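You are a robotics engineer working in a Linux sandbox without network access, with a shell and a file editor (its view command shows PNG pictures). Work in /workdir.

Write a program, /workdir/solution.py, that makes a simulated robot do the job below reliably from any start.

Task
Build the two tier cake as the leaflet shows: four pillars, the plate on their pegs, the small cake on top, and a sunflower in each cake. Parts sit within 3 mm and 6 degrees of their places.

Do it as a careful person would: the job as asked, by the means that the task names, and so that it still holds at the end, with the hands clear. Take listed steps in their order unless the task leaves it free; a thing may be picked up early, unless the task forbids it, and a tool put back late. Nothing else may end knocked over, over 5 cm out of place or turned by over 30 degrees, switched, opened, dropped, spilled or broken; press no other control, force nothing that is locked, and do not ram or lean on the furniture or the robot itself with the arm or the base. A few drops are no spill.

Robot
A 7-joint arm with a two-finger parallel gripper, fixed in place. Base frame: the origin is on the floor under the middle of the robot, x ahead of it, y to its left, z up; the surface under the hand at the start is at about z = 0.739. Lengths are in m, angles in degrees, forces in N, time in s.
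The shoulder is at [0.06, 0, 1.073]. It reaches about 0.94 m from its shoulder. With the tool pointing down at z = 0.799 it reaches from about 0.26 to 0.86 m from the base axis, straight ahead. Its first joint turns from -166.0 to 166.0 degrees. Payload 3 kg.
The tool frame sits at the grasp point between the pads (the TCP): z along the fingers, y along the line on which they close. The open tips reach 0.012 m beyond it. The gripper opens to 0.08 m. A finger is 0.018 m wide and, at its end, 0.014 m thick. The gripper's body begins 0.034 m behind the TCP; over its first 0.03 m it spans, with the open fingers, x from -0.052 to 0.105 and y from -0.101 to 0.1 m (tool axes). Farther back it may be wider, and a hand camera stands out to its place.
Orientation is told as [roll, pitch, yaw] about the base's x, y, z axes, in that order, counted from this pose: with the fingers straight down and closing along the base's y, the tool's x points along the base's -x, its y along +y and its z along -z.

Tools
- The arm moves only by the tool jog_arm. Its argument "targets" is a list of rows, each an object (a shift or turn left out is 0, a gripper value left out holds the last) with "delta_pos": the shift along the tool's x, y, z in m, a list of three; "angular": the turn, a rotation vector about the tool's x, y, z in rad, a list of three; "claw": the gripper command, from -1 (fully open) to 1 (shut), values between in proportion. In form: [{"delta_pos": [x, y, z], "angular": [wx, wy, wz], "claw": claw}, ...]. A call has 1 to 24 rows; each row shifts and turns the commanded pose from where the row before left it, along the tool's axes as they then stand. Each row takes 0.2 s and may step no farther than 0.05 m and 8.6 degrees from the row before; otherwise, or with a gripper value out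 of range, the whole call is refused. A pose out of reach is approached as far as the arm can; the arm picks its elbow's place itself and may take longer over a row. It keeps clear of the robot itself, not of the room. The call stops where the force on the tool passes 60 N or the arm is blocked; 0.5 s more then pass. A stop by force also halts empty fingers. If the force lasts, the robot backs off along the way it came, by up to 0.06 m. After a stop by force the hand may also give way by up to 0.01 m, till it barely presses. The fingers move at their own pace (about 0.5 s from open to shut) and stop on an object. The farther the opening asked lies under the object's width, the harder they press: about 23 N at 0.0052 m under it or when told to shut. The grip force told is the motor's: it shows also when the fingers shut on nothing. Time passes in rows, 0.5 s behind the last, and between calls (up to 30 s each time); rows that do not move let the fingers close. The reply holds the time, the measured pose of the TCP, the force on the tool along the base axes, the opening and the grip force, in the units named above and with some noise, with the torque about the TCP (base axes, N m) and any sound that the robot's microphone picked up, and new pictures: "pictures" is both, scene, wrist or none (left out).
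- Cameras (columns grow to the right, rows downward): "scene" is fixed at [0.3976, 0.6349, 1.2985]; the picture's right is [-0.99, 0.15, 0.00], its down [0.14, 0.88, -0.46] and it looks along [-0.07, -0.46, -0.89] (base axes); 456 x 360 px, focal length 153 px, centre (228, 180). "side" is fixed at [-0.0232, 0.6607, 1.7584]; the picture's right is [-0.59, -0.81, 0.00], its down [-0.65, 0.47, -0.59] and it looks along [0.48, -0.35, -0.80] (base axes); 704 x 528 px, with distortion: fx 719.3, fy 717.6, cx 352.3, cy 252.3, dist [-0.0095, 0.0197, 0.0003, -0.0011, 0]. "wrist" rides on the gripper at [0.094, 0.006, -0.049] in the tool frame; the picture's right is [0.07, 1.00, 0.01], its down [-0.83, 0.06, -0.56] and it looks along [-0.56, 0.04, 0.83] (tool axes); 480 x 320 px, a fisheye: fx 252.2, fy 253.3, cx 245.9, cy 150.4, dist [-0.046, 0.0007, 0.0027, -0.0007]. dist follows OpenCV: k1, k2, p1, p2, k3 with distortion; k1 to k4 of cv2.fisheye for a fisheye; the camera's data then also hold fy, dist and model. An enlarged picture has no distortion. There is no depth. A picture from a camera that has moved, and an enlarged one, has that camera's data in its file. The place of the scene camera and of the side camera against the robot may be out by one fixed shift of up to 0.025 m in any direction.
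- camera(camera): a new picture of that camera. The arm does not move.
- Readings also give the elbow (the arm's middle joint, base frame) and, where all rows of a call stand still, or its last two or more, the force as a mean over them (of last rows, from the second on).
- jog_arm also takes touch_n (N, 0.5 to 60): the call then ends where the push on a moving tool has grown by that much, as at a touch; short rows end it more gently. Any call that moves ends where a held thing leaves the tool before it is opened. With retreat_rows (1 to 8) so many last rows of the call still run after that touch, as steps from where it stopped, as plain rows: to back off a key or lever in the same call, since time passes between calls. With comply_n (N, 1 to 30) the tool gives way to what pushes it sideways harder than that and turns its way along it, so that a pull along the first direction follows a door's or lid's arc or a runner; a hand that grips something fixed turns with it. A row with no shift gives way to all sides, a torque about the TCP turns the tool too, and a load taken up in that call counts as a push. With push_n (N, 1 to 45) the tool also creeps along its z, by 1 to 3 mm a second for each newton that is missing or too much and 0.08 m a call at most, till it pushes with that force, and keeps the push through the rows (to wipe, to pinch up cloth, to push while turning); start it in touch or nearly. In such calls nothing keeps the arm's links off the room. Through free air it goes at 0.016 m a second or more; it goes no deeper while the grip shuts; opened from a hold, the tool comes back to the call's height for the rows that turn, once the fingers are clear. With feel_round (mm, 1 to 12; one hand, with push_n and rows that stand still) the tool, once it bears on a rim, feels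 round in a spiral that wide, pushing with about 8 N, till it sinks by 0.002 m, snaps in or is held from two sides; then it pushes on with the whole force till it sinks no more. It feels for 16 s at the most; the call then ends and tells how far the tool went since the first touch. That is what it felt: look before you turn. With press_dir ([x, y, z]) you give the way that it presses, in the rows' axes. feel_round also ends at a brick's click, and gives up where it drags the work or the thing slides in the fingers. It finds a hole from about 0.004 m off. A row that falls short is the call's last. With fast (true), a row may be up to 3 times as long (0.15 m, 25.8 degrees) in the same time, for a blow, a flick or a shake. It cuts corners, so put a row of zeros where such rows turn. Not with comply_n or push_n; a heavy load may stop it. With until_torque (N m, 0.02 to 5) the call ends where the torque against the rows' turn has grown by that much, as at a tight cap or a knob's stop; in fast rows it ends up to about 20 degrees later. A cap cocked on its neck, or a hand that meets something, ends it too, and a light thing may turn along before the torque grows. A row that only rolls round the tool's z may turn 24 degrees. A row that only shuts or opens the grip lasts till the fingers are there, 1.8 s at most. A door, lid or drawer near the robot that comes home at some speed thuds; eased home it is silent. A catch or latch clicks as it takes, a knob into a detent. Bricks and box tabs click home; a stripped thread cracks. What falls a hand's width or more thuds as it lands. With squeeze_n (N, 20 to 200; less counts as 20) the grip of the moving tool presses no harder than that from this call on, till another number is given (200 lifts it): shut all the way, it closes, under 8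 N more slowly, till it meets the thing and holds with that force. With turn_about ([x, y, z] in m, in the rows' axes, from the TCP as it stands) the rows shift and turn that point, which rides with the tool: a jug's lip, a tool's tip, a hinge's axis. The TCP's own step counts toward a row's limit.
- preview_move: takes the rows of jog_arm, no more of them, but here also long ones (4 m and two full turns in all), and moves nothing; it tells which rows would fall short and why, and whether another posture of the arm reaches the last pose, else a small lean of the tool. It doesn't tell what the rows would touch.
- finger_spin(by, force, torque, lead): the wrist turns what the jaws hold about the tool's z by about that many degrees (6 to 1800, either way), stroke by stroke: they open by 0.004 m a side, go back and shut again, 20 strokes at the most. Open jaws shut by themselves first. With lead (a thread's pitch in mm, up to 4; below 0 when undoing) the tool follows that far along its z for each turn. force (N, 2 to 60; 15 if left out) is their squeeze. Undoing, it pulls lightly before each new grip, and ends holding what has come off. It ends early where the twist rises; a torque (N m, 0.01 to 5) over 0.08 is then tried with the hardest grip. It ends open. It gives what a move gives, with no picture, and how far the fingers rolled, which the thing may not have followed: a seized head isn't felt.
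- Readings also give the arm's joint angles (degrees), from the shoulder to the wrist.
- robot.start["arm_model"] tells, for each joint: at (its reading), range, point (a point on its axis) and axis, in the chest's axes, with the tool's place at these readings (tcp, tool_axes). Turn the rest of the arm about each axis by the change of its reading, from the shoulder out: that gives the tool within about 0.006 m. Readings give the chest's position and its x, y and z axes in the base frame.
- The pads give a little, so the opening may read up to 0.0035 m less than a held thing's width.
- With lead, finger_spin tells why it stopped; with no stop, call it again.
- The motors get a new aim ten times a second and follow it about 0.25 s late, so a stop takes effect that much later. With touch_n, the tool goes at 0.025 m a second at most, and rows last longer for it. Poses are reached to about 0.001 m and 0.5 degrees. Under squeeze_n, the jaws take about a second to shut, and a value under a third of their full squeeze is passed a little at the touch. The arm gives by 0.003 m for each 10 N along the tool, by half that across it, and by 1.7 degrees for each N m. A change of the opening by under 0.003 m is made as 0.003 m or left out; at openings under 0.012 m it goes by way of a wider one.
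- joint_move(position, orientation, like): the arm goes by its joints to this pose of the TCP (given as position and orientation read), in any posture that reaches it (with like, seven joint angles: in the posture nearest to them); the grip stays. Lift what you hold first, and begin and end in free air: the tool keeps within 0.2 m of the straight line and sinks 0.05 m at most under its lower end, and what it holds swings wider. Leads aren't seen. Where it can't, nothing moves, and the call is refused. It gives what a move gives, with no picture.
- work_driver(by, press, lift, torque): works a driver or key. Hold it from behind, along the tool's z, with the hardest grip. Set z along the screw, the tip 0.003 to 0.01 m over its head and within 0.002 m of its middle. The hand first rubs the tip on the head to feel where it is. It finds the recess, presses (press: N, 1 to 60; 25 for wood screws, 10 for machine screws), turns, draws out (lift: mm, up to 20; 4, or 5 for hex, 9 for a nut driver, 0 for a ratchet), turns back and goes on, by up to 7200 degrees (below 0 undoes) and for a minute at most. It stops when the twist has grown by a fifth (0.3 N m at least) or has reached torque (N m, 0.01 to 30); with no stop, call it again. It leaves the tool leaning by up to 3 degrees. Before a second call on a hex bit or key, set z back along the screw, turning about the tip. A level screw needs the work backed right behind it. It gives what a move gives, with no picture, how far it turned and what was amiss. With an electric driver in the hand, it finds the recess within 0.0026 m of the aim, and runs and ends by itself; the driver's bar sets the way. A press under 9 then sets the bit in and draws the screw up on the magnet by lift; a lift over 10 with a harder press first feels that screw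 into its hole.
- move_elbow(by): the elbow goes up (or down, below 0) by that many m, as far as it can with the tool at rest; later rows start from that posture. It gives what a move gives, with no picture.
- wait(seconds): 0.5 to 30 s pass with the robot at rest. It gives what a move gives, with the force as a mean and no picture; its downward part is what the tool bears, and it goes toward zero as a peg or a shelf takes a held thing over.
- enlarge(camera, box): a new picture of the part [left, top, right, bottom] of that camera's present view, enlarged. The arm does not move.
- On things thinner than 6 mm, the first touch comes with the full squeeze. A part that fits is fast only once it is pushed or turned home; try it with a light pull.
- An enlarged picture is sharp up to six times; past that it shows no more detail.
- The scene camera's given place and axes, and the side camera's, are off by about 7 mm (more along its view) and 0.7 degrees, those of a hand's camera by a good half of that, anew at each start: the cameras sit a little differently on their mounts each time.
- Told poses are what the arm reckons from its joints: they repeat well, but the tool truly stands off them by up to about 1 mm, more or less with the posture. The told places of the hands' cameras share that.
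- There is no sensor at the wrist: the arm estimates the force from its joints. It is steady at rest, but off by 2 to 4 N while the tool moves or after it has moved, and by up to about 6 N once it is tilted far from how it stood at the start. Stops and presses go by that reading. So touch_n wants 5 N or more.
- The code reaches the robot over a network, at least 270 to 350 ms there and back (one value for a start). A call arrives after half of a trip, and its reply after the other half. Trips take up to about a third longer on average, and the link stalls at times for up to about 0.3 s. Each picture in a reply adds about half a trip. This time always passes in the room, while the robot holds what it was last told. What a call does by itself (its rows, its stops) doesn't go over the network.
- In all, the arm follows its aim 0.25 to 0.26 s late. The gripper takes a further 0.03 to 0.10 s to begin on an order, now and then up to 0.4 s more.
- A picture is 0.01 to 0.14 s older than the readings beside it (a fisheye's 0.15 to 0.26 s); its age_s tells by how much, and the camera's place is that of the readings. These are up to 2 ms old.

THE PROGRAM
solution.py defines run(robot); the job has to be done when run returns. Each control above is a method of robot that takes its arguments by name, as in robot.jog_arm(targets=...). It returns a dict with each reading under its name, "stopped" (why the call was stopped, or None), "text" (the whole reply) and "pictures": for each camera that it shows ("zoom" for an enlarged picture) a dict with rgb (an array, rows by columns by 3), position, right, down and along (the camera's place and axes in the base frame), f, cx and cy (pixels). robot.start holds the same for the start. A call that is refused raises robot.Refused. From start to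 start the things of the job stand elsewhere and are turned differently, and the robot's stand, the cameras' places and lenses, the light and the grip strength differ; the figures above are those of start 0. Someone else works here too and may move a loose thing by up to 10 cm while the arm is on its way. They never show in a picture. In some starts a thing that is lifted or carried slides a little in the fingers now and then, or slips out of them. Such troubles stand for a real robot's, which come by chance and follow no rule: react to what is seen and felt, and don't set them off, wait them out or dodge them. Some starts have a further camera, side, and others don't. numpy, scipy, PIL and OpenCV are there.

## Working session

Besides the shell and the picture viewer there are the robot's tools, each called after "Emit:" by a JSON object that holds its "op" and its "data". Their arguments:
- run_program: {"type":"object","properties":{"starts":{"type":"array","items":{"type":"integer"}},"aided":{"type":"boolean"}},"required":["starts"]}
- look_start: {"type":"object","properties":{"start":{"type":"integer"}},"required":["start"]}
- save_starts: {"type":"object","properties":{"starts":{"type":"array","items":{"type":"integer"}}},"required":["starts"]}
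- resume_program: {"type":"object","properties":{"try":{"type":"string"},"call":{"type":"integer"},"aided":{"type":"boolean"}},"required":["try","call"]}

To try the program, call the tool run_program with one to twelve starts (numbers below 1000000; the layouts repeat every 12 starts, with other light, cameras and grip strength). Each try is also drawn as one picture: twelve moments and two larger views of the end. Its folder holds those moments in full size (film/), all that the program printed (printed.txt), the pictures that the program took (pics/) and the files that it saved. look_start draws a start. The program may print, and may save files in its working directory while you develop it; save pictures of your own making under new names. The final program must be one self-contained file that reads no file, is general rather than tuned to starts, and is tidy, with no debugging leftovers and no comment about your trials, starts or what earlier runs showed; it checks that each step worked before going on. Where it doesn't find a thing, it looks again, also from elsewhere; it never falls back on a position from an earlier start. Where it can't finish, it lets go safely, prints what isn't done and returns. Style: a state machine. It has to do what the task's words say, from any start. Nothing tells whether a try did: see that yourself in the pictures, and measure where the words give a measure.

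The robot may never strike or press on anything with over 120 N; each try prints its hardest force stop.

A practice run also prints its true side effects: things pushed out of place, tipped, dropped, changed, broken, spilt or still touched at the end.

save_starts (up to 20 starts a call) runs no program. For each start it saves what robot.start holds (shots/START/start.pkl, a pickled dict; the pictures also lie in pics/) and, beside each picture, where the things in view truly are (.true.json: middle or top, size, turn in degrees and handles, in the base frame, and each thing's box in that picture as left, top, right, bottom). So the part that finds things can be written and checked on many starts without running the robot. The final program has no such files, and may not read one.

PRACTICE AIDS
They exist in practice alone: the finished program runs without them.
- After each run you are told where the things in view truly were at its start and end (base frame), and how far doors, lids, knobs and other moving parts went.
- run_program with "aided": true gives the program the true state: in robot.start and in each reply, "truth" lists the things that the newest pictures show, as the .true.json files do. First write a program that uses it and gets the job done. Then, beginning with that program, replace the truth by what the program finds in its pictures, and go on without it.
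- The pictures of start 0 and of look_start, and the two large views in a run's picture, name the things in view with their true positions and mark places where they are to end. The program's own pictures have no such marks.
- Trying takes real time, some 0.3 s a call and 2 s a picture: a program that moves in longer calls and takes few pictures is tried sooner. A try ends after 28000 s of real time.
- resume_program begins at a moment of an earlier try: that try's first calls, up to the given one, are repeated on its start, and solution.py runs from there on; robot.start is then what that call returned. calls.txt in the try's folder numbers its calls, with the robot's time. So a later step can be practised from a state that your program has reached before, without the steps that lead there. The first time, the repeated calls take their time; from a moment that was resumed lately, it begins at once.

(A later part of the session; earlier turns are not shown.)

```bash
cd /workdir && ls && wc -l src/* && cat mk mr && cat src/01_base.py src/05_arm.py
```

```text
dev
mk
mr
pics
runs
shots
solution.py
src
start0
tools
  120 src/01_base.py
  144 src/02_shapes.py
  239 src/03_sight.py
  175 src/04_find.py
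  185 src/05_arm.py
  193 src/06_plan.py
  449 src/07_job.py
 1505 total
#!/bin/bash
cd /workdir; cat src/*.py dev/hooks.py "$@" > solution.py; python -c "import solution"
#!/bin/bash
# mr run call [extra.py]: solution.py that resumes at a state of an earlier run
cd /workdir; python - $1 $2 <<'P'
import pickle,sys,zlib
b=zlib.compress(pickle.dumps(pickle.load(open(f'runs/{sys.argv[1]}/snap.pkl','rb'))[int(sys.argv[2])]))
open('/tmp/res.py','w').write(f'\n_START=lambda rec:_resume(rec,{b!r})\n')
P
shift 2; ./mk /tmp/res.py "$@"
"""Builds the two tier cake: sunflower, four pillars, plate, small cake, sunflower.

Everything is measured with the wrist camera. A sweep over the table finds the things roughly by
their colours; their outlines, fitted in enlarged pictures, then give their poses on the table, in
the hand and on the cake. The state machine at the end of the file (class Job) takes each part
through FIND, PICK, CARRY, INSERT, RELEASE and VERIFY, and goes back wherever a check fails.
"""
from contextlib import suppress
from dataclasses import dataclass, replace
from functools import reduce
from itertools import product

import cv2
import numpy as np
from scipy import ndimage
from scipy.spatial.transform import Rotation

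# ------------------------------------------------------------------------------------- geometry

MM = 0.001
DEG = np.pi / 180
X, Y, UP = np.eye(3)
FINGERS_DOWN = np.diag([-1.0, 1.0, -1.0])
SHOULDER = np.array([0.06, 0.0, 1.073])
UPPER_ARM, FOREARM = 0.327, 0.393


class Trouble(Exception):
    """A step did not go as it should."""


def rotation(vector):
    return Rotation.from_rotvec(vector).as_matrix()


def rotation_vector(matrix):
    return Rotation.from_matrix(matrix).as_rotvec()


def yaw(angle):
    c, s = np.cos(angle), np.sin(angle)
    return np.array([[c, -s, 0.0], [s, c, 0.0], [0.0, 0.0, 1.0]])


def norm(vectors):
    return np.linalg.norm(vectors, axis=-1)


def unit(vectors):
    return vectors / (norm(vectors)[..., None] + 1e-12)


def swing(a, b):
    """The shortest turn from direction a to direction b, as a rotation vector."""
    normal = np.cross(a, b)
    return unit(normal) * np.arctan2(norm(normal), a @ b)


def wrap(angle, period=2 * np.pi):
    return (angle + period / 2) % period - period / 2


def bearing(point):
    return np.arctan2(point[1], point[0] - SHOULDER[0])


def reach(point):
    return norm((point - SHOULDER)[:2])


def polar(angle, radius, z):
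    return np.array([SHOULDER[0] + radius * np.cos(angle), radius * np.sin(angle), z])


def circle(count, start=0.0):
    angles = start + np.arange(count) * 2 * np.pi / count
    return np.stack([np.cos(angles), np.sin(angles), np.zeros(count)], axis=1)


def lattice(low, high, step=np.inf):
    """Points that fill a box; its corners alone when no step is given."""
    axes = [np.linspace(a, b, 2 + int(abs(b - a) / step)) for a, b in zip(low, high)]
    return np.stack(np.meshgrid(*axes), axis=-1).reshape(-1, 3)


class Pose:
    """A place p and the axes R of a frame."""

    def __init__(self, p=(0, 0, 0), R=None):
        self.p = np.array(p, float)
        self.R = np.eye(3) if R is None else R

    def __matmul__(self, other):
        return Pose(self.outward(other.p), self.R @ other.R)

    def inverse(self):
        return Pose(-self.p @ self.R, self.R.T)

    def outward(self, points):
        return points @ self.R.T + self.p

    def inward(self, points):
        return (points - self.p) @ self.R

    def shifted(self, by):
        return Pose(self.p + by, self.R)

    @property
    def axis(self):
        return self.R[:, 2]

    @property
    def tilt(self):
        return np.arccos(np.clip(self.R[2, 2], -1, 1))

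    @property
    def heading(self):
        return np.arctan2(self.R[1, 0] - self.R[0, 1], self.R[0, 0] + self.R[1, 1])


# ---------------------------------------------------------------------------------- arm and eye

def stance(pose):
    """A tool pose as bearing, reach, height, lean (two values) and twist of the wrist."""
    attitude = yaw(-bearing(pose.p)) @ pose.R @ FINGERS_DOWN
    lean = swing(UP, attitude[:, 2])
    twist = Pose(R=rotation(-lean) @ attitude).heading
    return np.r_[bearing(pose.p), reach(pose.p), pose.p[2], lean[:2], wrap(twist - 45 * DEG) + 45 * DEG]


def from_stance(angle, radius, z, lean_x=0.0, lean_y=0.0, twist=0.0):
    return Pose(polar(angle, radius, z),
                yaw(angle) @ rotation([lean_x, lean_y, 0]) @ yaw(twist) @ FINGERS_DOWN)


def wrist(tool):
    """Where the forearm ends."""
    return tool.outward(np.r_[0.088 * unit(tool.inward(SHOULDER)[:2]), -0.207])


def stretch(tool):
    """How far the wrist is from the shoulder; the arm is straight at 0.719 m."""
    return norm(wrist(tool) - SHOULDER)


def back_bend(tool):
    """How far the hand is bent up from the forearm; past 35 degrees the elbow has to swing aside."""
    length = stretch(tool)
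    slope = (np.arcsin((wrist(tool) - SHOULDER)[2] / length) - 12 * DEG
             - np.arccos(min(1, (length ** 2 + FOREARM ** 2 - UPPER_ARM ** 2) / (2 * FOREARM * length))))
    return np.arcsin(tool.axis @ yaw(bearing(wrist(tool))) @ (-np.sin(slope), 0, np.cos(slope)))


def route(start, goal, height, stride):
    """Poses, one a row, that lead up to a height, round the robot and down to the goal."""
    first, last = stance(start), stance(goal)
    raised = [np.r_[end[:2], max(height, end[2]), end[3:]] for end in (first, last)]
    for corner, end in zip(raised, (start, goal)):
        corner[1] -= max(0, stretch(from_stance(*corner)) - max(0.7, stretch(end)))
    stances = [first]
    for a, b in zip([first, *raised], [*raised, last]):
        change = b - a
        length = np.hypot(change[0] * max(a[1], b[1]), norm(change[1:3]))
        lean = max(norm(a[3:5]), norm(b[3:5]))
        turn = abs(change[0] + change[5]) + norm(change[3:5]) + abs(change[0]) * lean
        count = int(np.ceil(max(length, 0.31 * turn) / stride - 1e-6))
        stances += list(np.linspace(a, b, count + 1)[1:])
    eased = ndimage.uniform_filter1d(np.array(stances + [last] * 2), 3, axis=0, mode="nearest")
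    return [from_stance(*one) for one in eased]


def line(start, goal, step):
    turn = rotation_vector(start.R.T @ goal.R)
    count = int(max(norm(goal.p - start.p) / step, norm(turn) / (5 * DEG))) + 1
    return [Pose(start.p + share * (goal.p - start.p), start.R @ rotation(share * turn))
            for share in np.arange(1, count + 1) / count]


class Arm:
    ROW_TIME = 0.2
    PAD_GIVE = 0.13 * MM   # for each newton
    JAW_STEP = 3.2 * MM    # the jaws make no smaller move

    def __init__(self, robot):
        self.robot = robot
        self.note(robot.start)

    def note(self, reply):
        turned = Rotation.from_euler("xyz", reply["orientation"], degrees=True).as_matrix()
        self.pose = Pose(reply["position"], turned @ FINGERS_DOWN)
        self.force = np.array(reply["wrist_force"], float)
        self.gap, self.squeeze = reply["finger_gap"], reply["gripper_force"]
        self.joints = reply["joint angles"]
        return reply.get("stopped")

    def rows(self, path):
        steps = [a.inverse() @ b for a, b in zip([self.pose] + path, path)]
        return [{"delta_pos": step.p.tolist(), "angular": rotation_vector(step.R).tolist()}
                for step in steps]

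    def can_follow(self, path):
        thinned = path[::-(len(path) // 24 + 1)][::-1]
        try:
            return "fall short" not in self.robot.preview_move(targets=self.rows(thinned))["text"]
        except self.robot.Refused:
            return False

    def follow(self, path, **options):
        """Moves through the poses; returns why it was stopped, if it was."""
        for _ in range(6):
            rows = self.rows(path)
            stops = (self.note(self.robot.jog_arm(targets=rows[first:first + 24], **options))
                     for first in range(0, len(rows), 24))
            stopped = next(filter(None, stops), None)
            if not (stopped and "left the tool" in stopped and self.holds()):
                break
            nearest = np.argmin([norm(pose.outward(0.1 * X) - self.pose.outward(0.1 * X)) for pose in path])
            path = line(self.pose, path[nearest], 0.01) + path[nearest + 1:]
        return stopped

    def slide(self, goal, speed, **options):
        return self.follow(line(self.pose, goal, speed * self.ROW_TIME), **options)

    def settle(self, goal, point=np.zeros(3), within=0.3 * MM):
        """Nudges the sticking joints until a point that rides with the tool stands over its goal."""
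        for attempt in range(10):
            lack = goal.outward(point) - self.pose.outward(point)
            if norm(lack * (1, 1, 0.3)) < within * (1 + attempt / 8):
                break
            aim = self.pose.shifted(lack)
            self.follow([aim.shifted(1.5 * MM * UP), aim, aim, aim])

    def raise_elbow(self):
        """Brings back an elbow that has wandered off to one side; the tool stays where it is."""
        if abs(self.joints[2]) > 20:
            angles = Rotation.from_matrix(self.pose.R @ FINGERS_DOWN).as_euler("xyz", degrees=True)
            like = [min(bearing(self.pose.p) / DEG, 95), self.joints[1], 0, *self.joints[3:]]
            with suppress(self.robot.Refused):
                self.note(self.robot.joint_move(position=self.pose.p.tolist(), orientation=angles.tolist(),
                                                like=[float(angle) for angle in like]))

    def rest(self):
        self.note(self.robot.wait(seconds=0.5))

    def set_gap(self, gap):
        """Sends the jaws to that gap, at their gentle pace, and waits until they stand."""
        rows = [{"claw": float(np.clip(1 - gap / 0.04, -1, 1))}] + [{"delta_pos": [0, 0, 0]}] * 2
        for _ in range(3):
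            self.note(self.robot.jog_arm(targets=rows, squeeze_n=20))
            if self.gap > gap - self.JAW_STEP:
                break
        for _ in range(6):
            before = self.gap
            self.rest()
            if abs(self.gap - before) < 0.3 * MM and self.gap > gap - 1.5 * MM:
                break

    def close_on(self, gap, force):
        """Closes to that gap, and a step further if the thing is too soft to bear that force."""
        self.set_gap(gap)
        if self.squeeze < 0.8 * force:
            self.set_gap(max(self.JAW_STEP, gap - self.JAW_STEP))

    def holds(self):
        """Whether something still presses on the pads; a light grip may read as none for a moment."""
        for _ in range(2):
            if self.squeeze < 0.9:
                self.rest()
        return self.squeeze >= 0.9


class Eye:
    """The wrist camera."""

    def __init__(self, robot, arm):
        self.robot, self.arm = robot, arm
        view = View(robot.camera(camera="wrist")["pictures"]["wrist"], Pose(), Pose())
        self.lens = view.lens
        self.bracket = arm.pose.inverse() @ view.told   # where the camera is said to sit on the tool
        self.mount = Pose()                             # how it truly sits against that

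    def pixels(self, tool, points):
        return self.lens.pixels((tool @ self.bracket @ self.mount).inward(points))

    def look(self, points=None, margin=0.0):
        """A picture, enlarged to the given points and a margin (m) round them where they allow it."""
        self.arm.rest()
        box = None
        if points is not None:
            around = points[:, None] + margin * np.vstack([np.eye(3), -np.eye(3)])
            pixels = self.pixels(self.arm.pose, around.reshape(-1, 3)).clip(0, self.lens.size)
            side = max(int(np.ptp(pixels, axis=0).max()), 80)
            if side < self.lens.size[1]:
                corner = np.clip((pixels.min(0) + pixels.max(0) - side) // 2, 0, self.lens.size - side)
                box = [int(value) for value in (*corner, *(corner + side))]
        if box:
            picture = self.robot.enlarge(camera="wrist", box=box)["pictures"]["zoom"]
        else:
            picture = self.robot.camera(camera="wrist")["pictures"]["wrist"]
        view = View(picture, self.mount, self.bracket)
        for hull in finger_hulls(self.arm.gap):
            view.screen(view.tool.outward(hull))
        return view
```

```bash
cd /workdir && cat src/06_plan.py
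```

```text
# ------------------------------------------------------------------------------ parts and grips

@dataclass(frozen=True, eq=False)
class Kind:
    """A kind of part, how to see it and how to hold it; sizes are nominal."""
    name: str
    shape: tuple
    round_shape: tuple    # for searching: it looks the same however it is turned about its axis
    height: float
    middle: float         # the height of what the chart shows of it
    tilts: tuple          # by about how many degrees it may lie tilted when it has fallen
    width: float          # where it is held
    slack: float          # how much wider the jaws open
    pinch: float          # how far under the width they are sent at first
    force: float          # with how much it is to be held
    tips: float           # how high the finger tips stand on the part
    press: float          # how far past its seat it is lowered; a squeezed ring won't pass its post
    aside: float = 0.0    # how far from its axis the grip is
    roll: float = 0.0     # by how much the outer finger of such a grip is rolled downward
    leans: tuple = (0,)   # by how many degrees the hand may lean against its axis
    marks: tuple = ()     # what tells its turn: tint, count, and the rings that they lie on
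    turns: int = 24       # in how many ways round it may be seated
    play: tuple = (0.01, 1.5, 1.5, 2, 3, 2)   # how far it shifts in the hand; x is the line of sight

    @property
    def soft(self):
        return self.force < 10

    def hull(self, pose, scale):
        return pose.outward(np.vstack([solid.hull() for solid in self.shape]) * scale)

    def pivot(self, pose, scale):
        return Pose(pose.outward(self.middle * scale * UP))

    def close_shape(self, pose, scale, view):
        """Its shape with the details that tell its tilt in the hand."""
        if self is SMALL_CAKE:
            return self.shape + (measured_icing(pose, scale, view),)
        return {FLOWER: self.shape + (STEM,), PILLAR: WHOLE_PILLAR + (PILLAR_TOP,)}.get(self, self.shape)


FLOWER = Kind("sunflower", FLOWER_SHAPE, ROUND_FLOWER, height=51.3 * MM, middle=42 * MM, tilts=(23, 47, 68),
              width=34.2 * MM, slack=12 * MM, pinch=5.3 * MM, force=3.1, tips=43.1 * MM, press=-0.5 * MM,
              leans=(0, 12, 22, 30, 37, 44, 52, 60, 68), marks=("yellow", 11, ((42, 41.5), (43, 41.5))))
OVERTURNED = Kind("overturned sunflower", placed(FLOWER_BACK + FLOWER_SHAPE[1:], FACE_DOWN),
                  placed(FLOWER_BACK + ROUND_FLOWER[1:], FACE_DOWN), height=51.3 * MM, middle=10 * MM,
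                  tilts=(23, 47, 68), width=8 * MM, slack=16 * MM, pinch=4 * MM, force=10, tips=31 * MM,
                  press=0.0, leans=(30, 37, 44, 52, 60, 68), marks=("yellow", 11, ((42, 10), (43, 10))))
PILLAR = Kind("pillar", PILLAR_SHAPE, WHOLE_PILLAR, height=97.6 * MM, middle=62 * MM, tilts=(65, 90, 115),
              width=20 * MM, slack=14 * MM, pinch=5 * MM, force=12, tips=77 * MM, press=0.2 * MM,
              leans=(0, 20, 40, 55, 70, 90))
PLATE = Kind("plate", PLATE_SHAPE, PLATE_RIM, height=37.5 * MM, middle=5 * MM, tilts=(15, 30),
             width=20.5 * MM, slack=16 * MM, pinch=6 * MM, force=12, tips=17 * MM, press=0.8 * MM,
             leans=(0, 12, 22), marks=("dark", 4, ((62, 6), (64, 6))), turns=4,
             play=(1, 1.5, 1.5, 2, 3, 2))
SMALL_CAKE = Kind("small cake", SMALL_CAKE_SHAPE, SMALL_CAKE_SHAPE, height=56 * MM, middle=30 * MM,
                  tilts=(15, 30), width=51 * MM, slack=8.4 * MM, pinch=6.5 * MM, force=7.2, tips=18 * MM,
                  press=-34 * MM, aside=36.8 * MM, roll=15 * DEG, play=(0.6, 0.4, 1.5, 1.2, 1.2, 1),
                  marks=("white", 12, ((30, 55), (38, 53), (46, 48))), turns=12)


@dataclass(frozen=True, eq=False)
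class Step:
    """A step of the leaflet."""
    name: str
    kind: Kind
    seat: np.ndarray   # where the part's foot belongs, from the top of the large cake's tube
    depth: float       # how far it slides into or onto what takes it


LOWER_STEPS = (
    Step("sunflower in the large cake", FLOWER, -32.5 * MM * UP, 33 * MM),
    *(Step(f"{name} pillar", PILLAR, PEG_CIRCLE[k] - 32.4 * MM * UP, 33 * MM)
      for name, k in (("far", 0), ("left", 1), ("right", 3), ("near", 2))))
PLATE_STEP = Step("plate on the pillars", PLATE, 59 * MM * UP, 6.5 * MM)
CAKE_STEP = Step("small cake on the plate", SMALL_CAKE, 65 * MM * UP, 34 * MM)
STEPS = (*LOWER_STEPS, PLATE_STEP, CAKE_STEP, Step("sunflower in the small cake", FLOWER, 89 * MM * UP, 8 * MM))

HAND = np.vstack([lattice((-52, -101, -100), (38, 101, -34), 15),
                  lattice((38, -25, -85), (115, 35, -34), 15),
                  lattice((-50, -50, -290), (50, 50, -100), 30)]) * MM
WRIST = 0.06 * unit(lattice((-1, -1, -1), (1, 1, 1), 1.5))


def grips(kind, part, scale, table):
    """The tool poses that hold a part, each with how far the hand leans against its axis."""
    fingers = np.vstack(finger_hulls(kind.width))
    if part.tilt > 70 * DEG:
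        uphill = part.R.T @ UP
        headings = np.arctan2(uphill[1], uphill[0]) + np.array([0, np.pi])
    else:
        headings = np.arange(0, 360, 15) * DEG
    for lean, side in product(np.unique(np.outer(kind.leans, (-1, 1))) * DEG, (1, -1) if kind.aside else (0,)):
        attitude = rotation(lean * Y - side * kind.roll * X) @ FINGERS_DOWN
        if kind in (PILLAR, OVERTURNED):
            grasp = (kind.tips * scale + 12 * MM) * UP
        else:
            corner = np.array([9 * np.sign(-lean), 0, 12]) * MM
            along = corner * (min(1, abs(lean) / (40 * DEG)), 0, 1)
            grasp = (-(attitude @ along)[0], side * kind.aside * scale, kind.tips * scale - (attitude @ corner)[2])
        for heading in headings:
            tool = part @ Pose(R=yaw(heading)) @ Pose(grasp, attitude)
            lowest = tool.outward(fingers)[:, 2].min()
            yield tool.shifted(max(0, table + 1 * MM - lowest) * UP), abs(lean)


def laying_down(held, scale):
    """The lowest tool pose, from a point on the table, that lays an overturned flower on its side."""
    tipped = swing(UP, FINGERS_DOWN @ held.axis)
    tool = Pose(R=rotation(105 * DEG * unit(tipped) - tipped) @ FINGERS_DOWN)
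    flower = OVERTURNED.hull(tool @ held, scale)
    lowest = np.vstack([flower, tool.outward(HAND)])[:, 2].min()
    return tool.shifted(-np.r_[flower.mean(0)[:2] / 2, lowest - 2 * MM])


def fit_part(kind, scale, guess, views, spread, within, frame=None):
    """Fits a part that stands free; a grip may have left a soft one a little oval."""
    fits = [fit(kind.shape, scale, [guess], views, spread, within, frame)]
    if kind.soft and fits[0].quality < 0.75:
        fits += [fit(kind.shape, scale, [guess], views, spread, within, frame, 0.22 * guess.R @ way)
                 for way in circle(3)]
    return max(fits, key=lambda one: one.quality + 0.08 * (one is fits[0]))


def fit_loose(wanted, scale, middle, views):
    """Fits a part that may lie any way round its rough middle; gives its kind as it lies, and the fit."""
    fits = []
    for kind, fallen in product((wanted, OVERTURNED) if wanted is FLOWER else (wanted,), (False, True)):
        guesses = [middle.shifted(-kind.middle * scale * UP)]
        if fallen:
            guesses = [nudged(guesses[0], middle, np.r_[0, 0, 0, tilt * way])
                       for tilt in kind.tilts for way in circle(min(36, 4 + tilt // 2))]
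        pose = fit(kind.round_shape, scale, guesses, views, [20, 20, 20, 8, 8, 5], 24, middle).pose
        if kind.marks:
            pose = turned_to_marks(pose, scale, views, *kind.marks)
        fits.append((kind, fit_part(kind, scale, pose, views, [5, 5, 5, 5, 5, 2], 1, middle)))
        if fits[-1][1].quality > 0.8:
            break
    return max(fits, key=lambda one: one[1].quality)


def fit_held(kind, shape, scale, held, view, gap):
    """Fits a part that is squeezed to that gap; it may have slid or swivelled between the pads."""
    pads = view.tool @ Pose(8 * MM * UP)
    sight = pads @ Pose(R=rotation(swing(X, unit(pads.inward(view.pose.p)))))
    squashes, slides, enough = [np.zeros(3)], [0], 0.7
    if kind.soft:
        squash = max(0.01, 1.02 - gap / (kind.width * scale)) ** 0.5 * Y
        squashes, slides, enough = [pads.R @ yaw(skew * DEG) @ squash for skew in (-15, 15)], (0, 4, 8), 0.8
    fits = []
    for moves in ([(0, 0)], product(slides, range(-30, 31, 5))):
        guesses = [nudged(view.tool @ held, pads, np.r_[0, 0, 0, swivel * Y]).shifted(-slide * MM * UP)
                   for slide, swivel in moves]
        fits += [fit(shape, scale, guesses, [view], kind.play, 7, sight, squash) for squash in squashes]
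        found = min(fits, key=lambda one: one.error)
        if found.quality > enough:
            break
    unmoved = found if kind.soft else fit(shape, scale, [view.tool @ held], [view], [0.1] * 6, 0, sight)
    return unmoved if unmoved.error < found.error + 0.02 else found


def strain(tool):
    """How awkward a tool pose is for the arm."""
    _, _, _, lean_x, lean_y, twist = stance(tool)
    if stretch(tool) > 0.7185 or abs(twist - 45 * DEG) > 150 * DEG:
        return np.inf
    return (6 * ramp(stretch(tool), 0.69, 0.7185) ** 2 + 0.2 * abs(twist) + lean_x ** 2 + 0.5 * lean_y ** 2
            + ramp(abs(twist - 45 * DEG), 135 * DEG, 150 * DEG) + 12 * ramp(back_bend(tool), 0, 35 * DEG) ** 2)


class Terrain:
    """How high things stand over each cell of a chart."""
    MARGINS = (0.0, 0.009, 0.018, 0.03)

    def __init__(self, chart, hulls):
        self.chart = chart
        heights = reduce(chart.raised, hulls, chart.fixtures)
        self.grown = [ndimage.maximum_filter(heights, 1 + 2 * round(margin / chart.CELL))
                      for margin in self.MARGINS]

    def room(self, points):
        """About how far the points keep from everything, up to the widest margin."""
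        cells = tuple(self.chart.cells(points).T)
        over = [points[:, 2] - heights[cells] for heights in self.grown]
        return min(self.MARGINS[-1], *(np.maximum(gap, margin).min()
                                       for gap, margin in zip(over, (-np.inf, *self.MARGINS))))

    def crowding(self, tool, gap):
        hand = self.room(np.vstack([tool.outward(HAND), wrist(tool) + WRIST]))
        fingers = self.room(tool.outward(np.vstack(finger_hulls(gap))))
        return 10 * (1 - hand / self.MARGINS[-1]) ** 2 + 3 * ramp(fingers, 0, -0.03)
```

```bash
cd /workdir && cat src/07_job.py
```

```text
# -------------------------------------------------------------------------------- state machine

class Job:
    """Each state is a method that returns the next state; a Trouble leads to RECOVER."""
    TRIES = 8          # troubles allowed for one step
    GOOD = 0.5         # the least quality of a fit that is believed
    HOVER = 0.075      # how far over its seat a part is brought
    CLEAR = 0.31       # at this height over the table the hand passes over everything

    def __init__(self, robot):
        self.robot = robot
        self.arm = Arm(robot)
        self.eye = Eye(robot, self.arm)
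        self.table, self.scale = 0.739, 1.0
        self.cake = None      # the top of the large cake's tube, with x toward a socket
        self.chart = None
        self.spots = {}       # kind -> rough poses of the loose parts
        self.built = {}       # step -> the part's pose on the large cake
        self.kind = FLOWER    # the kind of the part to be picked
        self.part = None      # its pose
        self.held = None      # the pose of the held part in the tool frame
        self.shape = ()       # the held part's outlines
        self.turn = 0.0       # how far round its seat the held part goes down
        self.lost = None      # where the part was when it left the hand
        self.shunned = []     # the grips of this step that should not be tried again
        self.troubles = self.nudges = 0

    def run(self):
        state = self.unhook
        while state:
            try:
                state = state()
            except (Trouble, self.robot.Refused) as trouble:
                print(f"{state.__name__}: {trouble}")
                self.troubles += 1
                state = self.recover if self.troubles <= self.TRIES and self.step else self.finish

    @property
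    def step(self):
        return next((step for step in STEPS if step not in self.built), None)

    @property
    def onward(self):
        return self.turn_over if self.kind is OVERTURNED else self.carry

    # ----- states

    def unhook(self):
        """UNHOOK: an arm that stands behind the robot's own mast comes round over its shoulder."""
        if bearing(self.arm.pose.p) > 90 * DEG and not self.arm.can_follow(self.path(from_stance(1, 0.45, 1.12))):
            for angle, radius, z in ((178, 0.42, 1.2), (178, 0.1, 1.33), (60, 0.1, 1.33), (60, 0.38, 1.2)):
                self.travel(from_stance(angle * DEG, radius, z))
        return self.survey

    def survey(self):
        """SURVEY: looks round until the large cake shows."""
        views, start = [], min(bearing(np.array(self.robot.start["position"])), 52 * DEG)
        for turn in (0, 28, 56, -28, 84, -56, 112, -84):
            self.travel(from_stance(min(start + turn * DEG, 108 * DEG), 0.38, self.table + 0.38))
            views.append(self.eye.look())
            self.chart = Chart(views, self.table, self.scale)
            for spot in self.chart.large_cakes() if len(views) > 2 else ():
                if self.find_large_cake(spot):
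                    return self.calibrate
        raise Trouble("the large cake is not in sight")

    def calibrate(self):
        """CALIBRATE: views the sockets from many sides, for the cake's pose and the camera's own."""
        views = []
        for twist, roll, pitch, aside, height in (
                (0, 0, 0, 0.12, 0.17), (-75, 0, 0, 0, 0.11), (0, 24, 0, 0, 0.12), (0, 0, 0, -0.11, 0.15),
                (0, 0, 24, 0, 0.13), (0, -24, 0, 0, 0.12), (90, 0, 0, 0, 0.1), (170, 0, 0, 0, 0.11),
                (80, 0, 0, 0.1, 0.2)):
            attitude = yaw(bearing(self.cake.p) + twist * DEG) @ rotation(np.array([roll, pitch, 0]) * DEG)
            self.travel(Pose(self.cake.p + attitude @ (0.02, aside, height), attitude @ FINGERS_DOWN))
            views.append(self.eye.look(self.cake.outward(0.08 * circle(12)), 0.005))
            found, self.scale, self.eye.mount = calibrate(views, self.cake, self.scale, self.eye.mount)
            self.cake = found.pose
            if agreement([trace for trace in found.traces if trace.view is views[-1]]) < self.GOOD:
                raise Trouble("the views of the large cake do not agree")
        outward = bearing(self.cake.p)
        self.cake = Pose(self.cake.p, yaw(outward + wrap(self.cake.heading - outward, np.pi / 2)))
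        self.table = self.cake.p[2] - LARGE_CAKE_HEIGHT * self.scale
        return self.sweep

    def sweep(self):
        """SWEEP: charts the table along two arcs; along other ones after each trouble."""
        turns = bearing(self.cake.p) + np.linspace(-55, 55, 6 + self.troubles % 3) * DEG
        turns = (turns - max(0, turns.max() - 108 * DEG))[::self.sides(self.cake.p)[1]]
        inner = (0.38, 0.35, 0.32, 0.42)[self.troubles % 4]
        views = []
        for radius, turn in (*product([inner], turns), *product([inner + 0.2], turns[::-1])):
            self.travel(from_stance(turn, radius, self.table + 0.38))
            views.append(self.eye.look())
        self.chart = Chart(views, self.table, self.scale)
        if self.troubles and not any(map(self.find_large_cake, self.chart.large_cakes() + [self.cake.p])):
            print("the top of the large cake does not show as it should")
        for kind, points in zip((FLOWER, PILLAR, PLATE, SMALL_CAKE), self.chart.loose_parts(self.cake.p)):
            wanted = sum(step.kind is kind for step in STEPS if step not in self.built)
            self.spots[kind] = [Pose(point - kind.middle * self.scale * UP)
                                for point in sorted(points[:wanted], key=reach) + points[wanted:]]
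        if self.lost:
            self.spots[self.step.kind].append(self.lost)
            self.spots[self.step.kind].sort(key=lambda spot: norm((spot.p - self.lost.p)[:2]))
        return self.find

    def find(self):
        """FIND: looks at the likely spots, one by one, until the next part shows at one."""
        spots = self.spots[self.step.kind]
        filled = [step for step in self.built if step.kind is self.step.kind]
        while spots:
            if self.inspect(spots.pop(0)) and not any(self.sits(step, self.part, 10 * MM) for step in filled):
                self.turn = self.part.heading - self.cake.heading
                round_post = self.step is CAKE_STEP and norm(self.part.p - self.seat().p) < 14 * MM
                return self.verify if round_post or self.sits(self.step, self.part, 2 * MM) else self.pick
        raise Trouble(f"no {self.step.kind.name} is in sight")

    def pick(self):
        """PICK: looks once more from just above the part, grips it and lifts it clear."""
        kind, arm = self.kind, self.arm
        grip = self.choose_grip()
        arm.set_gap(self.opening)
        self.travel(self.before(grip))
        view = self.eye.look(kind.hull(self.part, self.scale), 0.008)
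        found = fit_part(kind, self.scale, self.part, [view], [1.5, 1.5, 0.03, 0.3, 0.3, 1], 6,
                         kind.pivot(self.part, self.scale))
        if found.quality < 0.8 * self.GOOD or norm(found.pose.p - self.part.p) > 5 * MM:
            raise Trouble(f"the {kind.name} is no longer where it was")
        grip, self.part = found.pose @ self.part.inverse() @ grip, found.pose
        if arm.slide(grip, 0.015, touch_n=9):
            self.shunned.append(grip)
            raise Trouble(f"the hand met something on its way to the {kind.name}")
        arm.settle(grip, within=0.7 * MM)
        arm.close_on(kind.width * self.scale - kind.pinch, kind.force)
        if kind is SMALL_CAKE:   # it keeps a dent there
            self.shunned.append(grip)
        if not arm.holds():
            raise Trouble(f"the fingers did not meet the {kind.name}")
        self.held, self.shape = arm.pose.inverse() @ self.part, kind.close_shape(self.part, self.scale, view)
        self.expect(arm.slide(arm.pose.shifted(0.05 * UP), 0.03))
        return self.onward

    def turn_over(self):
        """TURN OVER: chooses where to lay an overturned flower on its side, so that its heart is free."""
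        terrain, laid = self.terrain(), laying_down(self.held, self.scale)
        tools = [Pose(clearing, yaw(angle * DEG)) @ laid
                 for clearing in self.chart.clearings for angle in range(0, 360, 15)]
        options = [(self.awkwardness(tool, terrain) + 2 * norm(tool.p - self.part.p), tool) for tool in tools]
        self.part = self.best_pose(options) @ self.held
        return self.set_down

    def carry(self):
        """CARRY: brings the part over its seat, and sees that the cake is still there."""
        self.check_grip()
        self.turn = self.choose_turn()
        self.check_cake(self.seated(self.HOVER))
        self.travel(self.seated(self.HOVER))
        self.check_grip()
        return self.insert

    def insert(self):
        """INSERT: lowers the part slowly into its seat; where it meets a rim, tries close beside."""
        arm, depth, short = self.arm, self.step.depth * self.scale, -self.kind.press * self.scale
        self.expect(arm.slide(self.seated(depth + 12 * MM), 0.04))
        self.check_grip()
        for beside in (np.zeros(3), *(1.8 * MM * circle(6))):
            mouth = self.seated(depth + 2 * MM).shifted(beside)
            if not arm.slide(mouth, 0.01, touch_n=9):
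                arm.settle(mouth, self.held.p)
                arm.slide(self.seated(short).shifted(beside), 0.005, touch_n=7)
            self.check_grip()
            left = (arm.pose @ self.held).p[2] - self.seat().p[2] - max(short, 0)
            if left < 0.55 * depth:
                return self.release
        raise Trouble(f"the {self.kind.name} does not go home")

    def release(self):
        """RELEASE: opens and draws the hand back."""
        self.let_go()
        return self.verify

    def verify(self):
        """VERIFY: measures the part in its seat, and where the cake now stands."""
        step, views = self.step, self.top_views()
        # The soft ring shows less exactly than it sits once it lies flat round its post.
        freedom, within = (0.3, 4 * MM) if step is CAKE_STEP else (4, 2.8 * MM)
        found = fit_part(step.kind, self.scale, self.seat(), views, [2, 2, freedom, freedom, freedom, 3], 8)
        self.part, seen = found.pose, found.quality > self.GOOD
        if step is CAKE_STEP and seen and self.nudges < 2 and not self.sits(step, self.part, 1.9 * MM):
            return self.nudge
        self.cake = self.locate_cake([self.cake], views, 8) or self.cake
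        if not (seen and self.sits(step, self.part, within)):
            raise Trouble(f"the {step.kind.name} does not sit in its place")
        self.built[step] = Pose(step.seat * self.scale, yaw(found.pose.heading - self.cake.heading))
        self.troubles, self.lost, self.shunned = 0, None, []
        print(f"done: {step.name}")
        return self.find if self.step else self.finish

    def nudge(self):
        """NUDGE: shut fingers push the small cake, which has play round its post, to the middle."""
        self.nudges += 1
        terrain, off = self.terrain(), self.part.p - self.seat().p
        side = Pose(self.seat().p, yaw(np.arctan2(off[1], off[0])))
        flank = np.array([60 * self.scale + 9, 0, 24]) * MM
        tools = [side @ Pose(flank, yaw(half) @ FINGERS_DOWN) for half in (0, np.pi)]
        tool = self.best_pose([(self.awkwardness(tool, terrain), tool) for tool in tools])
        beside = tool.shifted(10 * MM * side.R @ X)
        self.arm.set_gap(self.arm.JAW_STEP)
        self.travel(beside.shifted(0.09 * UP))
        if not self.arm.slide(beside, 0.025, touch_n=9):
            self.arm.slide(tool, 0.005, touch_n=7)
        self.expect(self.arm.follow([beside] + line(beside, beside.shifted(0.09 * UP), 0.01)))
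        return self.verify

    def recover(self):
        """RECOVER: backs off; tries once more with a part that is still held, or takes stock anew."""
        if self.held and self.arm.holds():
            self.arm.slide(self.arm.pose.shifted(0.04 * UP), 0.02)
            return self.onward if self.troubles % 2 else self.set_down
        self.let_go()
        if self.spots:
            return self.sweep
        self.cake, self.scale, self.eye.mount = None, 1.0, Pose()
        return self.survey

    def set_down(self):
        """SET DOWN: puts the held part where it was picked, or where it is to be turned over."""
        grip = self.part @ self.held.inverse()
        self.travel(grip.shifted(0.06 * UP))
        self.arm.slide(grip, 0.008, touch_n=7)
        if norm(self.arm.pose.p - grip.p) > 0.025:
            self.shunned.append(grip)
            raise Trouble(f"there is no room to set the {self.kind.name} down")
        self.let_go()
        return self.sweep

    def finish(self):
        """FINISH: takes the empty hand away, and tells what is left undone."""
        with suppress(Trouble, self.robot.Refused):
            if self.held and self.arm.holds():
                self.set_down()
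        with suppress(Trouble, self.robot.Refused):
            if self.step:
                self.let_go()
            self.travel(from_stance(bearing(self.arm.pose.p), 0.36, self.table + 0.42))
        undone = [step.name for step in STEPS if step not in self.built]
        print("not done: " + ", ".join(undone) if undone else "the cake is built")

    # ----- seeing

    def landmarks(self):
        """The outlines that show on top of what is built so far, the middle one first."""
        shapes = {step: placed(step.kind.shape, Pose(step.seat, pose.R)) for step, pose in self.built.items()}
        if PLATE_STEP in shapes:
            return shapes[PLATE_STEP][:1] if CAKE_STEP in shapes else shapes[PLATE_STEP]
        return sum((shapes.get(step) or placed(SOCKET if step.kind is PILLAR else TUBE, Pose(step.seat * (1, 1, 0)))
                    for step in LOWER_STEPS), ())

    def locate_cake(self, guesses, views, within, rise=0.03):
        """The pose of the large cake by its landmarks, or None; rise is how unsure its height is."""
        for view in views if CAKE_STEP in self.built else ():
            view.screen(SMALL_CAKE.hull(guesses[0] @ self.built[CAKE_STEP], self.scale))
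        found = fit(self.landmarks(), self.scale, guesses, views, [20, 20, rise, 0.03, 0.03, 5], within)
        return Pose(found.pose.p, yaw(found.pose.heading)) if found.quality > self.GOOD else None

    def find_large_cake(self, spot):
        """Looks down on the large cake at a rough spot; tells whether its pose was found."""
        top = np.r_[spot[:2], self.table + LARGE_CAKE_HEIGHT * self.scale]
        self.travel(from_stance(bearing(top), reach(top) + 0.04, self.table + self.CLEAR))
        view = self.eye.look(top + 0.12 * circle(12))
        top = fit(self.landmarks()[:1], self.scale, [Pose(top)], [view], [50, 50] + [0.03] * 4, 45).pose.p
        heading, shares = (self.cake.heading, [0]) if self.cake else (0, [-0.08, -0.04, 0, 0.04, 0.08])
        guesses = [Pose(top + share * (top - view.pose.p), yaw(heading + angle * DEG))
                   for share in shares for angle in range(-45, 45, 3)]
        found = self.locate_cake(guesses, [view], 3, 0.03 if self.cake else 20)
        self.cake = found or self.cake
        return found is not None

    def top_views(self):
        """Two views of all that stands on the large cake, from either side."""
        top = np.r_[self.cake.p[:2], self.seat().p[2] + self.kind.height * self.scale]
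        points = np.vstack([self.kind.hull(self.seat(), self.scale), self.cake.outward(0.08 * circle(12))])
        views = []
        for side in self.sides(top):
            self.travel(from_stance(bearing(top) + side * 0.06 / reach(top), reach(top), top[2] + 0.12))
            views.append(self.eye.look(points, 0.008))
        return views

    def sides(self, point):
        """Left and right of a point, the nearer side first."""
        return (-1, 1) if bearing(self.arm.pose.p) < bearing(point) else (1, -1)

    def inspect(self, spot):
        """Looks at a rough pose from two sides; tells whether the next part lies there, and notes how."""
        kind = self.step.kind
        middle = kind.pivot(spot, self.scale)
        around = norm(kind.hull(spot, self.scale) - middle.p).max()
        for beyond in (-0.08, 0.06):   # what shows only doubtfully at a slant is viewed from above
            views, radius = [], np.clip(reach(middle.p) + beyond, 0.36, 0.74 + beyond / 2)
            for side in self.sides(middle.p):
                angle = min(bearing(middle.p), 110 * DEG - 0.12 / radius) + side * 0.12 / radius
                self.travel(from_stance(angle, radius, max(self.table + self.CLEAR, middle.p[2] + 0.18)))
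                views.append(self.eye.look(middle.p[None], around + 0.025))
            self.kind, found = fit_loose(kind, self.scale, middle, views)
            if not 0.25 < found.quality < 0.6:
                break
        self.part = found.pose
        return found.quality > self.GOOD

    def check_grip(self):
        """Sees that the part is still held, and measures how it sits in the fingers."""
        kind, arm = self.kind, self.arm
        view = self.eye.look(kind.hull(arm.pose @ self.held, self.scale), 0.006)
        for shape in (self.shape, kind.shape):   # a seat hides some of the details
            found = fit_held(kind, shape, self.scale, self.held, view, arm.gap + arm.PAD_GIVE * arm.squeeze)
            if found.quality > 0.8 * self.GOOD and arm.holds():
                self.held = view.tool.inverse() @ found.pose
                return
        raise Trouble(f"the {kind.name} is not in the hand as it was")

    def check_cake(self, near):
        """Looks past the held part at the cake, from a tool pose as near the given one as will do."""
        points = self.cake.outward(np.vstack([solid.hull() for solid in self.landmarks()]) * self.scale)
        held = self.kind.hull(self.held, self.scale)
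        free = np.zeros(self.eye.lens.size[::-1], np.uint8)
        free[5:230, 20:-20] = 1
        cv2.fillConvexPoly(free, cv2.convexHull(self.eye.pixels(Pose(), held).astype(np.int32)), 0)

        def merit(shift):
            tool = near.shifted(shift)
            if not 0.33 < reach(tool.p) < reach(near.p) + 0.05 or strain(tool) > strain(near) + 0.5:
                return -np.inf
            pixels = self.eye.pixels(tool, points).astype(int).clip(0, self.eye.lens.size - 1)
            return min(free[pixels[:, 1], pixels[:, 0]].mean(), 0.55) - norm(shift)

        self.travel(near.shifted(max(lattice((-0.2, -0.2, 0), (0.2, 0.2, 0.15), 0.051), key=merit)))
        view = self.eye.look(points, 0.005)
        view.screen(view.tool.outward(held))
        found = self.locate_cake([self.cake], [view], 8)
        if found is None:
            raise Trouble("the large cake is no longer where it was")
        if norm(found.p - self.cake.p) > 2 * MM:   # less is within the error of one slanted view
            self.cake = found

    # ----- planning and moving

    @property
    def opening(self):
        return self.kind.width * self.scale + self.kind.slack

    def seat(self, turn=None):
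        return self.cake @ Pose(self.step.seat * self.scale, yaw(self.turn if turn is None else turn))

    def sits(self, step, pose, within):
        return norm(self.cake.inward(pose.p) - step.seat * self.scale) < within and pose.tilt < 5.5 * DEG

    def seated(self, above=0.0):
        """The tool pose that holds the part so far above its seat."""
        return (self.seat() @ self.held.inverse()).shifted(above * UP)

    @staticmethod
    def before(tool):
        """Where the hand stands before it reaches in, and after it has let go."""
        return tool @ Pose(0.07 * unit((UP - tool.axis) @ tool.R * (1, 0, 1)))

    def terrain(self):
        hulls = [kind.hull(spot, self.scale) for kind, spots in self.spots.items() for spot in spots
                 if norm((spot.p - self.cake.p)[:2]) > 0.16]
        if self.cake:
            hulls += [self.cake.outward(LARGE_CAKE_BODY.hull() * self.scale)]
            hulls += [step.kind.hull(self.cake @ pose, self.scale) for step, pose in self.built.items()]
        return Terrain(self.chart, hulls)

    def awkwardness(self, tool, terrain):
        unlike = [norm(tool.outward(HAND) - grip.outward(HAND)).max() for grip in self.shunned]
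        return strain(tool) + terrain.crowding(tool, self.opening) + 4 * ramp(np.array(unlike), 0.1, 0).sum()

    def turns(self, held, terrain):
        """The ways round in which a part held so can be seated, as (cost, turn), the best first."""
        return sorted((self.awkwardness(self.seat(turn) @ held.inverse(), terrain), turn)
                      for turn in np.linspace(0, 2 * np.pi, self.kind.turns, endpoint=False))

    def best_pose(self, options):
        """Of (cost, tool pose), the cheapest pose that the arm can get to."""
        for cost, tool in sorted(options, key=lambda option: option[0]):
            if cost < np.inf and self.arm.can_follow(self.path(self.before(tool)) + [tool]):
                return tool
        raise Trouble(f"the arm does not reach far enough for the {self.kind.name}")

    def choose_grip(self):
        """The grip that is easiest to take, and to put the part down with."""
        terrain = self.terrain()
        options = [(self.awkwardness(tool, terrain) + 3 * lean ** 2 + lean, tool)
                   for tool, lean in grips(self.kind, self.part, self.scale, self.table)]
        if self.kind is OVERTURNED:
            return self.best_pose([(cost + 500 * laying_down(tool.inverse() @ self.part, self.scale).p[2], tool)
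                                   for cost, tool in options])
        return self.best_pose([(cost + 0.5 * self.turns(tool.inverse() @ self.part, terrain)[0][0], tool)
                               for cost, tool in sorted(options, key=lambda option: option[0])[:16]])

    def choose_turn(self):
        for cost, turn in self.turns(self.held, self.terrain()):
            tool = self.seat(turn) @ self.held.inverse()
            if cost < np.inf and self.arm.can_follow(self.path(tool.shifted(self.HOVER * UP)) + [tool]):
                return turn
        raise Trouble(f"the {self.kind.name} cannot be seated as it is held")

    def path(self, goal):
        """The lowest route to the goal on which the hand and its load keep clear."""
        start, stride = self.arm.pose, 0.022 if self.held else 0.045
        if self.chart is None:
            return route(start, goal, goal.p[2], stride)
        points = [HAND, *finger_hulls(self.arm.gap)]
        points = np.vstack(points + ([self.kind.hull(self.held, self.scale)] if self.held else []))
        terrain = self.terrain()
        ends = [(end.p, terrain.room(end.outward(points)) - 2 * MM) for end in (start, goal)]

        def clear(pose):
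            wanted = min(0.025, *(room + 0.5 * max(0, norm((pose.p - p)[:2]) - 0.02) for p, room in ends))
            return terrain.room(pose.outward(points)) > wanted

        for height in (0, *np.arange(max(start.p[2], goal.p[2]), self.table + 0.42, 0.025)):
            path = route(start, goal, height, stride)
            if all(clear(pose) for a, b in zip(path, path[1:]) for pose in line(a, b, 0.02)):
                break
        return path

    def travel(self, goal):
        off = self.arm.pose.inverse() @ goal
        if norm(off.p) > 4 * MM or norm(rotation_vector(off.R)) > 1.5 * DEG:
            self.expect(self.arm.follow(self.path(goal)))
            self.arm.raise_elbow()

    def let_go(self):
        """Opens the fingers and draws them back."""
        if self.held:
            self.lost, self.held = self.arm.pose @ self.held, None
        self.arm.set_gap(max(self.opening, self.arm.gap))
        if self.arm.pose.p[2] < self.table + self.CLEAR:
            self.expect(self.arm.slide(self.before(self.arm.pose), 0.04))

    @staticmethod
    def expect(stopped):
        if stopped:
            raise Trouble(f"the arm was stopped: {stopped}")


def run(robot):
    Job(robot).run()
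```

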